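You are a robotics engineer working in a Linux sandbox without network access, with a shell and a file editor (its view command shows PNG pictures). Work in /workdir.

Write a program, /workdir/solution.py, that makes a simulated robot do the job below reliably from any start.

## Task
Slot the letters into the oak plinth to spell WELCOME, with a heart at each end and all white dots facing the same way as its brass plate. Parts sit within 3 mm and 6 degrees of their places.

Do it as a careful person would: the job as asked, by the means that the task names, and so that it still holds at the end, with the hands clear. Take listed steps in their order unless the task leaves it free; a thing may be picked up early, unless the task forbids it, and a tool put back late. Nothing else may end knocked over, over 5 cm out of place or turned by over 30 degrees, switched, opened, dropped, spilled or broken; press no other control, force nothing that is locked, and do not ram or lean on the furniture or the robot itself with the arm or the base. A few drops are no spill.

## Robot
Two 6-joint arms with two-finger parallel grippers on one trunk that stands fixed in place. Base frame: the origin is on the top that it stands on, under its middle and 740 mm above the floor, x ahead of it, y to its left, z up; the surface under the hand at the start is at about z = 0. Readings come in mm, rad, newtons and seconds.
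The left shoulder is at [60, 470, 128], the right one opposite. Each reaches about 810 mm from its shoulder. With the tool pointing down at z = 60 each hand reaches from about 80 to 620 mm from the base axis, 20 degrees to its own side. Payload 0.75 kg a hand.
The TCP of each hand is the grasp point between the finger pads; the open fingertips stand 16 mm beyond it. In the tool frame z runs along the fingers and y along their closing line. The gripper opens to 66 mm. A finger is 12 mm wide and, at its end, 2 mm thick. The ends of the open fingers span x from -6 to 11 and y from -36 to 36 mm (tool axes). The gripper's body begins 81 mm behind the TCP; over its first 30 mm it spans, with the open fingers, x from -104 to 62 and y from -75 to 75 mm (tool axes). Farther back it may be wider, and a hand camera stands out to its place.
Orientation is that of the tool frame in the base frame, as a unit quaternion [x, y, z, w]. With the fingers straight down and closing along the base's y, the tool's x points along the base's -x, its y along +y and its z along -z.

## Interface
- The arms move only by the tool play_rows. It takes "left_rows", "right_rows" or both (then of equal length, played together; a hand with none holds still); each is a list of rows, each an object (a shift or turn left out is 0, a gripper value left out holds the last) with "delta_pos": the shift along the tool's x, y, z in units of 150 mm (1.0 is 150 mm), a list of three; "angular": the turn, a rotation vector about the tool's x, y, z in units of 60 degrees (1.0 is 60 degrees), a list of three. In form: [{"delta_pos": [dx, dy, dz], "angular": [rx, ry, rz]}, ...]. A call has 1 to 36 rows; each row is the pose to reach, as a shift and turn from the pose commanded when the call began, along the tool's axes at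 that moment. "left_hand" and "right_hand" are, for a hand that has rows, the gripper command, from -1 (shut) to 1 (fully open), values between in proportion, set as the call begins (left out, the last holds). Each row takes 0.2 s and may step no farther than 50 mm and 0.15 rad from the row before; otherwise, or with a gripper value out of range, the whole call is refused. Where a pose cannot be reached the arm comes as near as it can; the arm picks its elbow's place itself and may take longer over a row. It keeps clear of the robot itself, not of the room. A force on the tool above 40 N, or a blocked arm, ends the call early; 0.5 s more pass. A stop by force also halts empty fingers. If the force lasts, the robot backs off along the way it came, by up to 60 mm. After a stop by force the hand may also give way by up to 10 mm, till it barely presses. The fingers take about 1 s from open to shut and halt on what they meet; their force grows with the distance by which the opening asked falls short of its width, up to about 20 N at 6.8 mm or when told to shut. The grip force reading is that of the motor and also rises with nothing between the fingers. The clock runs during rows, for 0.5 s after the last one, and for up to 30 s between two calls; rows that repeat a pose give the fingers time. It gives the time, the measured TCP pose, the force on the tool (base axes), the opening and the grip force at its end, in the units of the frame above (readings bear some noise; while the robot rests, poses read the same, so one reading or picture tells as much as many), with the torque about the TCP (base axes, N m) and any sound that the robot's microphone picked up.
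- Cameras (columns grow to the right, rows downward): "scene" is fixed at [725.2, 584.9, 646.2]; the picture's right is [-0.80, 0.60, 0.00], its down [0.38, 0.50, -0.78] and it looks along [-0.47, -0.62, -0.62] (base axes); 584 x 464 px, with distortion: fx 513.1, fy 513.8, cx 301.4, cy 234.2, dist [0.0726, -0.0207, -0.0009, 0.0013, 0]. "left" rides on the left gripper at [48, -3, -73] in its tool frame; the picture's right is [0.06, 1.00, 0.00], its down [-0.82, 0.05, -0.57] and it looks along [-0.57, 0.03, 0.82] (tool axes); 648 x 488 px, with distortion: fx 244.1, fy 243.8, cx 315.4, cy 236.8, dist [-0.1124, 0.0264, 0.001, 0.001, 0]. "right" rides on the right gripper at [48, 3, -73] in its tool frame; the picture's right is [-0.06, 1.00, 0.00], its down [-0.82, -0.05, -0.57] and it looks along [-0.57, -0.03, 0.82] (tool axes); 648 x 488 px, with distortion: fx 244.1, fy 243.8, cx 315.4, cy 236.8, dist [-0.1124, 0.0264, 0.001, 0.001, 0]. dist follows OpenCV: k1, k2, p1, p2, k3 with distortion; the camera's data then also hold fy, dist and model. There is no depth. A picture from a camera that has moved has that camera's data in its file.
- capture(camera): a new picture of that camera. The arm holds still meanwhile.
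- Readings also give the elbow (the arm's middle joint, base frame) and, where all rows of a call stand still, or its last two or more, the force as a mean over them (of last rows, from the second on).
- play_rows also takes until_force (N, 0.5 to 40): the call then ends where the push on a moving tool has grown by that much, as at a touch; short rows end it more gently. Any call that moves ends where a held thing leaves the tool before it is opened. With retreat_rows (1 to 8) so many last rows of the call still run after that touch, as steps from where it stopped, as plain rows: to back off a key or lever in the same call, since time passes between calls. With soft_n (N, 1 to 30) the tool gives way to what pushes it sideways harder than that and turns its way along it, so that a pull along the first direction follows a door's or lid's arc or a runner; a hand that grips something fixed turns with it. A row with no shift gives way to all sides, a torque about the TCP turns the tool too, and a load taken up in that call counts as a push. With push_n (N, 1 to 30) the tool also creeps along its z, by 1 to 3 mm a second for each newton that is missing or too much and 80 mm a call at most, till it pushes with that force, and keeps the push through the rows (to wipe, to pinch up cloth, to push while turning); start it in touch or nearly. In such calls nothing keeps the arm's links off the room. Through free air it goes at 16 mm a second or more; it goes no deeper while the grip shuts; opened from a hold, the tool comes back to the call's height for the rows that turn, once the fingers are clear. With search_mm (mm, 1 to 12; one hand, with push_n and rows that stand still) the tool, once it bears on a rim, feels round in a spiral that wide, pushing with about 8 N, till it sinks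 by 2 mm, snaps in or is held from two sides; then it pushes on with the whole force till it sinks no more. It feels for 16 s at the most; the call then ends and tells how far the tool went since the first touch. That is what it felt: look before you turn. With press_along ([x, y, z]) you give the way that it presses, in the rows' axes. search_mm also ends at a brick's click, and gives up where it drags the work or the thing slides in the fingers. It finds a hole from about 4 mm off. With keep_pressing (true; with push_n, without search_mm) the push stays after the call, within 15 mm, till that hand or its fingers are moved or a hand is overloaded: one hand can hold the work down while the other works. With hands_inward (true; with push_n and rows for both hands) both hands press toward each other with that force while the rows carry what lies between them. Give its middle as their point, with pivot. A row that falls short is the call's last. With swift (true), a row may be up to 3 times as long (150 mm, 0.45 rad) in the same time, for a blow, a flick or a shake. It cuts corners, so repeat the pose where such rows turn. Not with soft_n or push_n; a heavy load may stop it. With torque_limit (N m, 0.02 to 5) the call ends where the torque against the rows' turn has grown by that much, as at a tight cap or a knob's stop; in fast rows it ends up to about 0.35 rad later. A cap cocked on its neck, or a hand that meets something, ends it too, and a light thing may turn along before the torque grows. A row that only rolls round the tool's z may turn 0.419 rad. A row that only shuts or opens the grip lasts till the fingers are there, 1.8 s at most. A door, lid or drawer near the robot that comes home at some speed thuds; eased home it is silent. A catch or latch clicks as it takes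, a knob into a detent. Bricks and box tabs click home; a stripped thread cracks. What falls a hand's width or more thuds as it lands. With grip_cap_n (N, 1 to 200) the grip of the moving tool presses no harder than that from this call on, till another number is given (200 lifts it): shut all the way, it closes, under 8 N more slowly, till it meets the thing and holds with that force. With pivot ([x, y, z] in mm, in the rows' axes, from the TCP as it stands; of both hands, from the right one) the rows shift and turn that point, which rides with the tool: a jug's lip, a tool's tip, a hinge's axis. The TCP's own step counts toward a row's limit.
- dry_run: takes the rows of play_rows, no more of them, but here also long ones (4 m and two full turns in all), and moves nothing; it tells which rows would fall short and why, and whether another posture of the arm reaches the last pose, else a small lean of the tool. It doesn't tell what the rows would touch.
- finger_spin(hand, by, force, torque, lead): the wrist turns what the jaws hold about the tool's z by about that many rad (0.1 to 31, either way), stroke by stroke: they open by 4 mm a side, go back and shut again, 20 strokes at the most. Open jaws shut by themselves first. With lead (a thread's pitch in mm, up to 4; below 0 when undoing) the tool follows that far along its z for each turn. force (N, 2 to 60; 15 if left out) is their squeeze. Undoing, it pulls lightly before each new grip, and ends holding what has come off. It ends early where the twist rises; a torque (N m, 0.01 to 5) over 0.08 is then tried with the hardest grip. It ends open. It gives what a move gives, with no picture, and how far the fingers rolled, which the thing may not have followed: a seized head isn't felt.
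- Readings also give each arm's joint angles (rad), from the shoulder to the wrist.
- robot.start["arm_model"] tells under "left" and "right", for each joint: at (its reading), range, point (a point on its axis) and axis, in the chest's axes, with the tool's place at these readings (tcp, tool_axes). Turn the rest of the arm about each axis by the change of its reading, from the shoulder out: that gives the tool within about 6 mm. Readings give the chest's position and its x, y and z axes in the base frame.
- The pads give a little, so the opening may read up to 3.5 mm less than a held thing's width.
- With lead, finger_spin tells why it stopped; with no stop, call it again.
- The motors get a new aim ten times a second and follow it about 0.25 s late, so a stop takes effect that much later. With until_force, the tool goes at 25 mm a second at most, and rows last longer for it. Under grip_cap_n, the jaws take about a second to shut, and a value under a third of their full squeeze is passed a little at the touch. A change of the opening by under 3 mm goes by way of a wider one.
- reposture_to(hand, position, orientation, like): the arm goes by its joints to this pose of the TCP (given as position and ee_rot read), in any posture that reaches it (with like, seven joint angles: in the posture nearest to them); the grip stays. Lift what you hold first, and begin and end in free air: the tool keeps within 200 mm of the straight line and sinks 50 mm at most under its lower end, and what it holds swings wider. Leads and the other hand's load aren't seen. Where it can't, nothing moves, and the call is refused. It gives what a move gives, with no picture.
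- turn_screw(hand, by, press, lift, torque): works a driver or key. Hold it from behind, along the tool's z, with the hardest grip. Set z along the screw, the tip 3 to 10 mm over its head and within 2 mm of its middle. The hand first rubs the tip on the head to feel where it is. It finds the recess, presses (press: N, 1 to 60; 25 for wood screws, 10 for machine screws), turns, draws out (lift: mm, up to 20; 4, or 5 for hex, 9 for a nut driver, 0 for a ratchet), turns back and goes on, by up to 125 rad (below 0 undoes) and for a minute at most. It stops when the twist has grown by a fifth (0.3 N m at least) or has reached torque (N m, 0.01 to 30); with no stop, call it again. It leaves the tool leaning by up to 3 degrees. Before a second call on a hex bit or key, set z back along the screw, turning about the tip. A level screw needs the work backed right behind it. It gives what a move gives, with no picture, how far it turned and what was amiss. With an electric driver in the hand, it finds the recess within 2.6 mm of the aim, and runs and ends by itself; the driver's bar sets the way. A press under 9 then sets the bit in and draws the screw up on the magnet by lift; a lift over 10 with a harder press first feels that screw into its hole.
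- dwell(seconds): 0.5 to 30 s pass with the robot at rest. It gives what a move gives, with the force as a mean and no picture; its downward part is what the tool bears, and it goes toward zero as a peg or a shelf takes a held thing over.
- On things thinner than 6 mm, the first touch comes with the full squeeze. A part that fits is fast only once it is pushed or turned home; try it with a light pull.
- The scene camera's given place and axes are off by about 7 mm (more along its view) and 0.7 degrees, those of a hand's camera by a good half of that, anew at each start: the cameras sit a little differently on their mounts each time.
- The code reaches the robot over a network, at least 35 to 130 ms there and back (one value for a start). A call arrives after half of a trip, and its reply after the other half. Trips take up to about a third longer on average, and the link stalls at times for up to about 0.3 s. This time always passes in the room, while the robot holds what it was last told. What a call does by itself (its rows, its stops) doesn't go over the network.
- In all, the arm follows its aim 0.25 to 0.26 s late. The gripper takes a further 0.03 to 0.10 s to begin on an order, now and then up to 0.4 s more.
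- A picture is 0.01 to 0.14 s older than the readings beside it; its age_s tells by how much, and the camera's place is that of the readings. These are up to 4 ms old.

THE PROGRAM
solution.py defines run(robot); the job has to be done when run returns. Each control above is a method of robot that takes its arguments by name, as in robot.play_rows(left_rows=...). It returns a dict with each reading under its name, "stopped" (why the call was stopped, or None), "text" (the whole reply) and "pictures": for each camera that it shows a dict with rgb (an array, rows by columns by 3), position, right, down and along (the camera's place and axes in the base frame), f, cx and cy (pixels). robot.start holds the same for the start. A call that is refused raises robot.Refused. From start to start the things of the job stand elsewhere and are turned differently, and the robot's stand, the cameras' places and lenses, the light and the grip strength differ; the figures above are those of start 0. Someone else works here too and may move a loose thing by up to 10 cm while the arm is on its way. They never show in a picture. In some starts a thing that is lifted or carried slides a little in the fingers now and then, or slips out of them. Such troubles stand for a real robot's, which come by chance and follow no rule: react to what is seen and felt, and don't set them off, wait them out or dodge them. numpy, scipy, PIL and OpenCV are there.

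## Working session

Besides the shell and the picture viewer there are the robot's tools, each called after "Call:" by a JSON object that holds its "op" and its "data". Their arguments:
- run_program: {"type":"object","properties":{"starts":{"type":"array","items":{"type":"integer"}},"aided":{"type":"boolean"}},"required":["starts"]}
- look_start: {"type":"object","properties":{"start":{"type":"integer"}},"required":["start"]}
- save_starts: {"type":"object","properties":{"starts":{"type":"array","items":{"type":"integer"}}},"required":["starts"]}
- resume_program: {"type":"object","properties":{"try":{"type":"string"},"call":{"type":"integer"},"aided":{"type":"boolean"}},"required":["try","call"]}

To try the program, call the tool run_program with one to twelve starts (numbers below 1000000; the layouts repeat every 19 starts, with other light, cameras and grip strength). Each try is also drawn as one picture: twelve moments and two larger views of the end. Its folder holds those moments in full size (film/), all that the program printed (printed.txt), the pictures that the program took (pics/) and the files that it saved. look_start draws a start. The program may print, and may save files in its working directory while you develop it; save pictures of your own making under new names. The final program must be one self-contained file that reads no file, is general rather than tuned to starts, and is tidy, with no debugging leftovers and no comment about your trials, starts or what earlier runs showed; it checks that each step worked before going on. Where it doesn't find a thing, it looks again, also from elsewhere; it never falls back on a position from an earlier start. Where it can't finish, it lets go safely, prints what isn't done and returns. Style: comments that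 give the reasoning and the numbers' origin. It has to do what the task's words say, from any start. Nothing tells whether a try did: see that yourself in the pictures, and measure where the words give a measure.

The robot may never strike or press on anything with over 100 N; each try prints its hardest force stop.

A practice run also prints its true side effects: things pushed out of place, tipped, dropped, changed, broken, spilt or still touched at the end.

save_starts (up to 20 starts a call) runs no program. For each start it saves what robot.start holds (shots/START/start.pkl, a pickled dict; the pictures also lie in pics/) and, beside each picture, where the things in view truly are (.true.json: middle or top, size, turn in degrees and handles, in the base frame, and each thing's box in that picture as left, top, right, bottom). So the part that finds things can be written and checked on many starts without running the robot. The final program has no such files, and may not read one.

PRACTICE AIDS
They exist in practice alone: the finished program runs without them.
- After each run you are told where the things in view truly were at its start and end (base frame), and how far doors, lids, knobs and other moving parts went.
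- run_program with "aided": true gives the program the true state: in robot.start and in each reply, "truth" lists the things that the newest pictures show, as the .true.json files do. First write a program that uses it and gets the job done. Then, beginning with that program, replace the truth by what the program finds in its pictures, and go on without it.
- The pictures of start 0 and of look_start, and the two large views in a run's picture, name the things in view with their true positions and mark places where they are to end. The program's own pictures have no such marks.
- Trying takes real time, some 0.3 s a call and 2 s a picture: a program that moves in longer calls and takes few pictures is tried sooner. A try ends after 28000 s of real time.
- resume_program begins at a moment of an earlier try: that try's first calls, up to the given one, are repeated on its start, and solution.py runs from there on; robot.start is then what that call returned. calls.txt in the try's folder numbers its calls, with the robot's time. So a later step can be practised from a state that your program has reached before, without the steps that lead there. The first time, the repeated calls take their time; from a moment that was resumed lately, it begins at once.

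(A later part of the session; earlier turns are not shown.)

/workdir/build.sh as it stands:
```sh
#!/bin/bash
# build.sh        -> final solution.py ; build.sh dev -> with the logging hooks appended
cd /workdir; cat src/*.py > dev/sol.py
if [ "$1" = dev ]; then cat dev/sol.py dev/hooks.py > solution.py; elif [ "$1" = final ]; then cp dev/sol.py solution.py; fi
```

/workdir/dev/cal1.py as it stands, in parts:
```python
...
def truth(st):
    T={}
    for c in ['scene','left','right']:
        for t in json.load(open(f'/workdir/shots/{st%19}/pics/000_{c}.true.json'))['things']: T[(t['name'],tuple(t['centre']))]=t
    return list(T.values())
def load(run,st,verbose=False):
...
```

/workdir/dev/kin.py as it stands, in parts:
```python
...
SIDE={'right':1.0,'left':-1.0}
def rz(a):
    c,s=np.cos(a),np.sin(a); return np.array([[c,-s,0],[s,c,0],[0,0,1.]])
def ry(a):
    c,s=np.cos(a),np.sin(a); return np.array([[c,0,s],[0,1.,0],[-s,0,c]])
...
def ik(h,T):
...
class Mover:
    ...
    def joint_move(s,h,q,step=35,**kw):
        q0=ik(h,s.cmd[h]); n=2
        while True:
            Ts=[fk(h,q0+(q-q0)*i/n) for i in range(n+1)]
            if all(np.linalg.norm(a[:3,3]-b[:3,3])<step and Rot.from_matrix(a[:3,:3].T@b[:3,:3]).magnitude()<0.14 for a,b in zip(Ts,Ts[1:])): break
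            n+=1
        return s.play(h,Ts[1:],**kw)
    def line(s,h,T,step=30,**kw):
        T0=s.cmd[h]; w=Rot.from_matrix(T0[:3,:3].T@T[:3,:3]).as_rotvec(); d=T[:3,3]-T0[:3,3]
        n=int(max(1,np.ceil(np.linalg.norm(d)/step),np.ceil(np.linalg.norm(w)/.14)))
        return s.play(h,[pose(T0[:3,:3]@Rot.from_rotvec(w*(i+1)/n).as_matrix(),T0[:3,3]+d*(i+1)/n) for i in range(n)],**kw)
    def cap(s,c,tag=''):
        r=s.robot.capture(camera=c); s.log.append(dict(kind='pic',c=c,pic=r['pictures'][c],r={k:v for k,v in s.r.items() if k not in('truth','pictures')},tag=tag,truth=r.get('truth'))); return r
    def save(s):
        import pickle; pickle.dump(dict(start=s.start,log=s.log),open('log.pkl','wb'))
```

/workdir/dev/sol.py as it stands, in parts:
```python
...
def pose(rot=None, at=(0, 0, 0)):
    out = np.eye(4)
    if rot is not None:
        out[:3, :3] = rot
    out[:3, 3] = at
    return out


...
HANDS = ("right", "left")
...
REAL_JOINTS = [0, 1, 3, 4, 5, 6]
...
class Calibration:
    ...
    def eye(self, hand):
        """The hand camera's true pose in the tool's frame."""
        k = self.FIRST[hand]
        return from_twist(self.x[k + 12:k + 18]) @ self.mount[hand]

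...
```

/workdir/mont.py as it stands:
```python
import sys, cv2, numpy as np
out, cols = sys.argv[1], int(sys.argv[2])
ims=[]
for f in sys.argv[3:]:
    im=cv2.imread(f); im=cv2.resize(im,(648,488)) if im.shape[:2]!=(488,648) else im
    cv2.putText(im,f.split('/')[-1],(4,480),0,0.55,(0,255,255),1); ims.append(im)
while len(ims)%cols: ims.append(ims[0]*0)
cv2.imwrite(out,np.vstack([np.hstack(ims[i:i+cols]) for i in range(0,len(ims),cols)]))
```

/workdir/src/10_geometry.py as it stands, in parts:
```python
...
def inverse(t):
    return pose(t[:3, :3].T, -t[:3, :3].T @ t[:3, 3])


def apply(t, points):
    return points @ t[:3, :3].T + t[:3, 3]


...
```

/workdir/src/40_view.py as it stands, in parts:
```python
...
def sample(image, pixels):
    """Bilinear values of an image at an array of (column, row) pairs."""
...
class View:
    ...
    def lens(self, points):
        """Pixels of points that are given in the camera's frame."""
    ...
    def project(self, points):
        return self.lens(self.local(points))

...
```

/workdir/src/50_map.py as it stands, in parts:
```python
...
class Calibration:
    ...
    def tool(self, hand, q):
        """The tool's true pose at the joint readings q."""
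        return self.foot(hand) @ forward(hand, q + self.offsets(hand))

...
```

View /workdir/v/a.png

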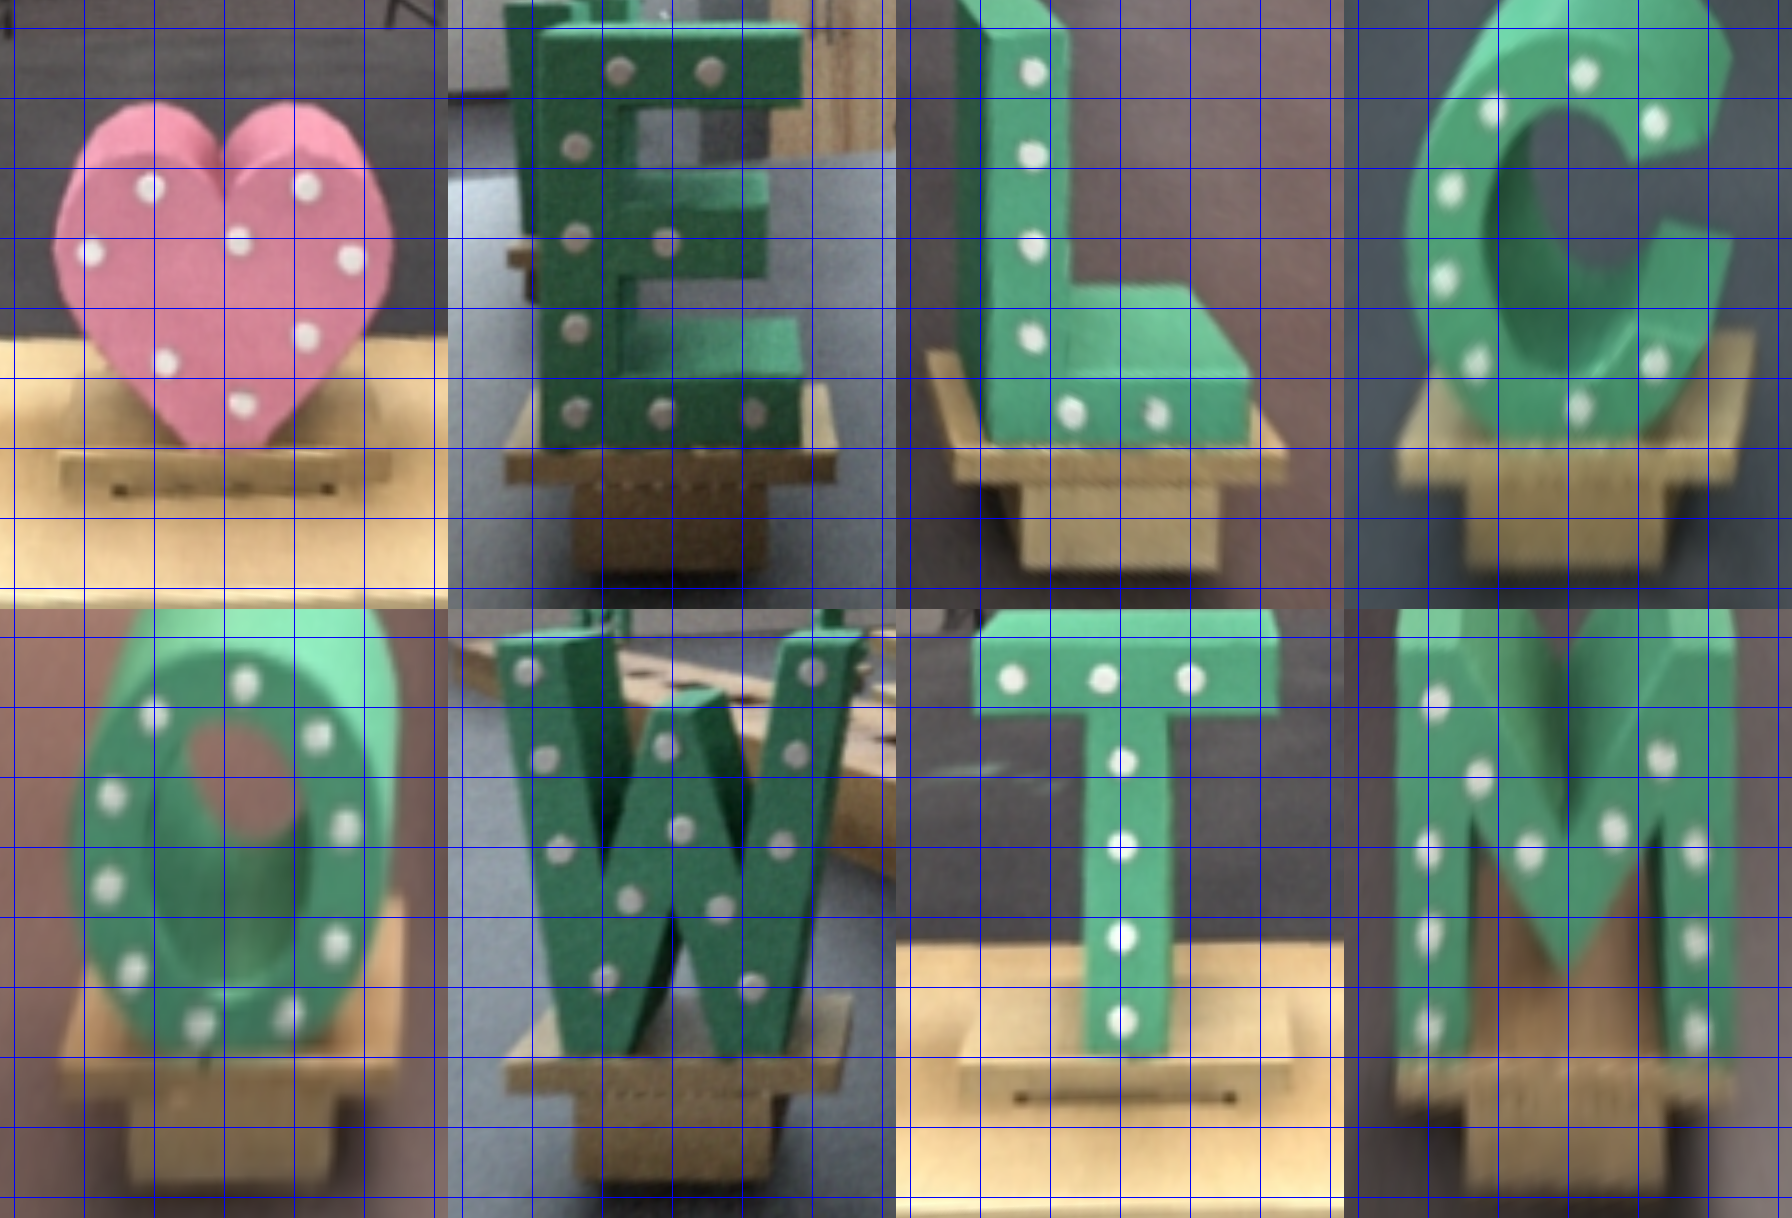

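```bash
cd /workdir; cat > dev/tips.py <<'EOF'
from cal1 import *
rows=[]
for run,st in (('004',0),('004',6),('004',12),('006',9),('006',10)):
    D,cal,V=load(run,st); row=[]
    for h in HANDS:
        W=[v for v in V if v.camera==h and v.opening>65]; im=np.percentile([v.rgb[150:260,200:450] for v in W],70,axis=0); v=W[0]; E=inverse(cal.eye(h))
        for s in(-1,1):
            c=v.lens(apply(E,np.array([0,s*34,16.]))); x0,y0=int(c[0])-22,int(c[1])-20; S=7
            cr=cv2.resize((im[y0-150:y0-150+44,x0-200:x0-200+44,::-1]*1.5).clip(0,255).astype(np.uint8),None,fx=S,fy=S,interpolation=cv2.INTER_CUBIC)
            for x in(-6,0,6):
                for y in(33,36):
                    u=(v.lens(apply(E,np.array([x,s*y,16.])))-[x0,y0]+.5)*S; cv2.circle(cr,(int(u[0]),int(u[1])),2,(0,0,255),-1)
            row.append(cr)
    rows.append(np.hstack(row)); del D,V,W
cv2.imwrite('/workdir/v/a.png',np.vstack(rows))
EOF
python3 dev/tips.py
```

```text
(no output)
```

View /workdir/v/a.png

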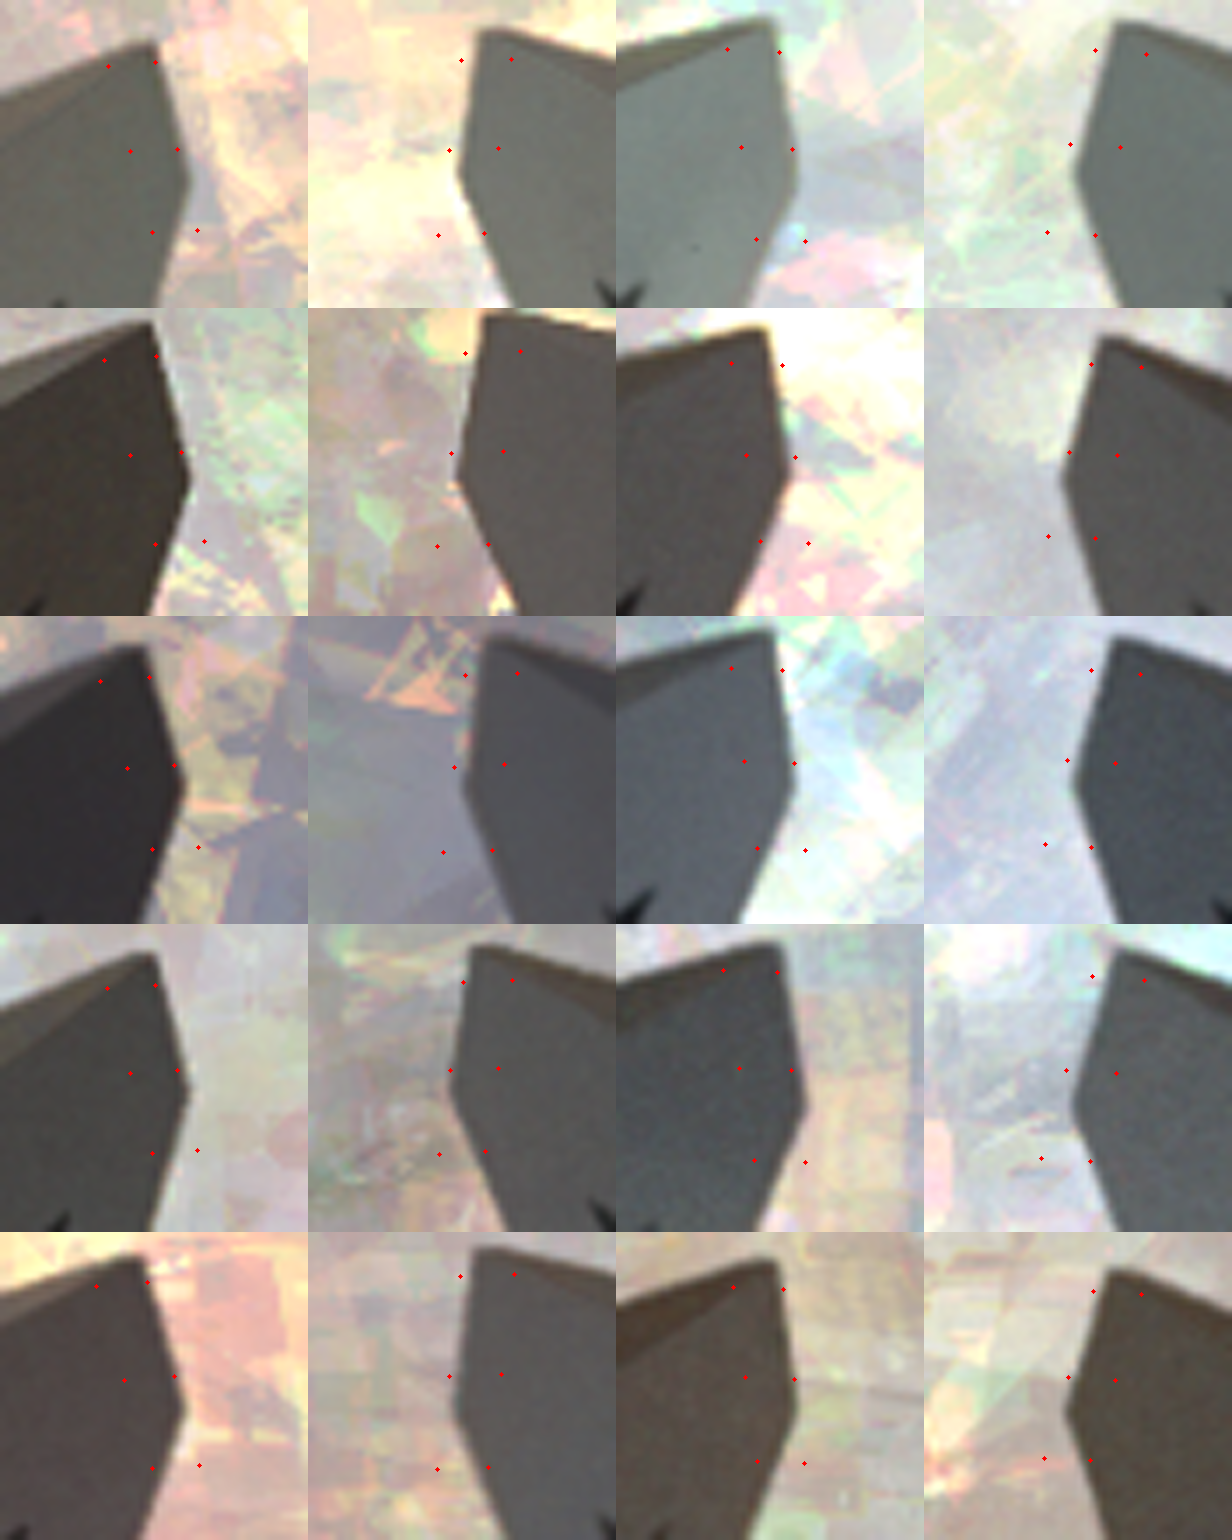

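```bash
cd /workdir
cat > solution.py <<'EOF'
import sys; sys.path.insert(0,'/workdir/dev')
from kin import *
def run(robot):
    m=Mover(robot); rng=np.random.default_rng(1)
    park=np.array([0.0,-0.3,1.5,0,1.8,0])
    for h in ('right','left'):
        o='left' if h=='right' else 'right'
        m.joint_move(o,park)
        s=SIDE[h]; n=0
        while n<9:
            p=np.array([rng.uniform(220,540),-s*rng.uniform(-80,400),rng.uniform(150,230)])
            head=np.arctan2(p[1]+470*s,p[0]-60)
            T=pose(rz(head+rng.uniform(-1.7,1.7))@ry(np.pi-rng.uniform(-0.4,0.6)),p)
            q=ik(h,T)
            if q is None or q[2]<0.45 or q[4]<0.3 or q[4]>2.1: continue
            m.joint_move(h,q); m.cap(h); n+=1
    m.joint_move('left',park)
    m.joint_move('right',ik('right',pose(rz(1.57)@ry(np.pi),[250,-60,200])))
    m.joint_move('left',ik('left',pose(rz(-1.57)@ry(np.pi-0.9),[250,150,285])))
    for g in (1,-.3):
        for yaw in (0,90,180):
            m.joint_move('right',ik('right',pose(rz(np.radians(yaw))@ry(np.pi),[250,-60,200])),right_hand=g); robot.dwell(seconds=1); m.r=robot.dwell(seconds=.5); m.cap('left',tag='fingers'); m.cap('right',tag='own')
    m.save()
EOF
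```

```text
(no output)
```

Call:
{"op": "run_program", "data": {"starts": [8], "aided": true}}

```text
start 8: the program ran to its end; ended at 114 s after 75 calls; force stops 0; side effects: none; picture: runs/007_start8/film.png
truly, at the start (base frame, mm): oak plinth middle [339.0, -82.0, 15.0], turned 89.0 degrees; dotted heart middle [101.0, -247.0, 31.0], turned -101.0 degrees; dotted double-you letter middle [210.0, 257.0, 40.0], turned 88.0 degrees; dotted ee letter middle [99.0, -350.0, 40.0], turned 94.0 degrees; dotted ell letter middle [146.0, 107.0, 40.0], turned 150.0 degrees; dotted cee letter middle [167.0, -106.0, 40.0], turned -15.0 degrees; dotted oh letter middle [99.0, -65.0, 40.0], turned -18.0 degrees; dotted em letter middle [154.0, -344.0, 40.0], turned 160.0 degrees; dotted ee letter middle [462.0, 264.0, 40.0], turned -150.0 degrees; dotted heart middle [241.0, 61.0, 37.0], turned 88.0 degrees; letter holder middle [244.0, 141.0, 10.0], turned 88.0 degrees; letter holder middle [235.0, -295.0, 10.0], turned 90.0 degrees; dotted tee letter middle [235.0, -215.0, 46.0], turned 90.0 degrees
truly, at the end (base frame, mm): oak plinth middle [339.0, -82.0, 15.0], turned 89.0 degrees; dotted heart middle [101.0, -247.0, 31.0], turned -101.0 degrees; dotted double-you letter middle [210.0, 257.0, 40.0], turned 88.0 degrees; dotted ee letter middle [99.0, -350.0, 40.0], turned 94.0 degrees; dotted ell letter middle [146.0, 107.0, 40.0], turned 150.0 degrees; dotted cee letter middle [167.0, -106.0, 40.0], turned -15.0 degrees; dotted oh letter middle [99.0, -65.0, 40.0], turned -18.0 degrees; dotted em letter middle [154.0, -344.0, 40.0], turned 160.0 degrees; dotted ee letter middle [462.0, 264.0, 40.0], turned -150.0 degrees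; dotted heart middle [241.0, 61.0, 37.0], turned 88.0 degrees; dotted tee letter middle [235.0, -215.0, 46.0], turned 90.0 degrees; letter holder middle [244.0, 141.0, 10.0], turned 88.0 degrees; letter holder middle [235.0, -295.0, 10.0], turned 90.0 degrees
```

```bash
cd /workdir; cat > dev/fing.py <<'EOF'
from cal1 import *
D,cal,V=load('007',8); ims=[]
E=[e for e in D['log'] if e['tag']=='fingers']; W=[v for v in V if v.tag=='fingers']
for k,(e,v) in enumerate(zip(E,W)):
    T=cal.tool('right',np.array(e['r']['right_joint angles'])[REAL_JOINTS]); S=2.5; o=e['r']['right_opening']; c=apply(inverse(T),v.pose[:3,3]); print(k,o,c)
    A,Z=np.meshgrid(np.arange(-120,120,1/S),np.arange(-190,30,1/S))
    P=np.stack([A,0*A+np.sign(c[1])*o/2,Z],-1) if k%3!=1 else np.stack([0*A+2.5,A,Z],-1)
    im=np.ascontiguousarray((255*(sample(v.rgb,v.project(apply(T,P)))[...,::-1]/255)**.6).astype(np.uint8))
    for x in range(-100,101,20): cv2.line(im,(int((x+120)*S),0),(int((x+120)*S),700),(255,0,0) if x else (0,0,255),1)
    for z in range(-180,21,20): cv2.line(im,(0,int((z+190)*S)),(700,int((z+190)*S)),(255,0,0) if z else (0,0,255),1)
    ims.append(im)
cv2.imwrite('/workdir/v/a.png',np.vstack([np.hstack(ims[:3]),np.hstack(ims[3:6])]))
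EOF
python3 dev/fing.py
```

```text
0 66.0 [   3.05  297.95 -107.58]
1 66.0 [-298.2     6.35 -107.35]
2 66.0 [  -7.56 -297.43 -107.98]
3 22.8 [   3.67  297.63 -109.91]
4 22.8 [-297.53    6.49 -109.03]
5 22.8 [  -7.44 -298.24 -109.55]
```

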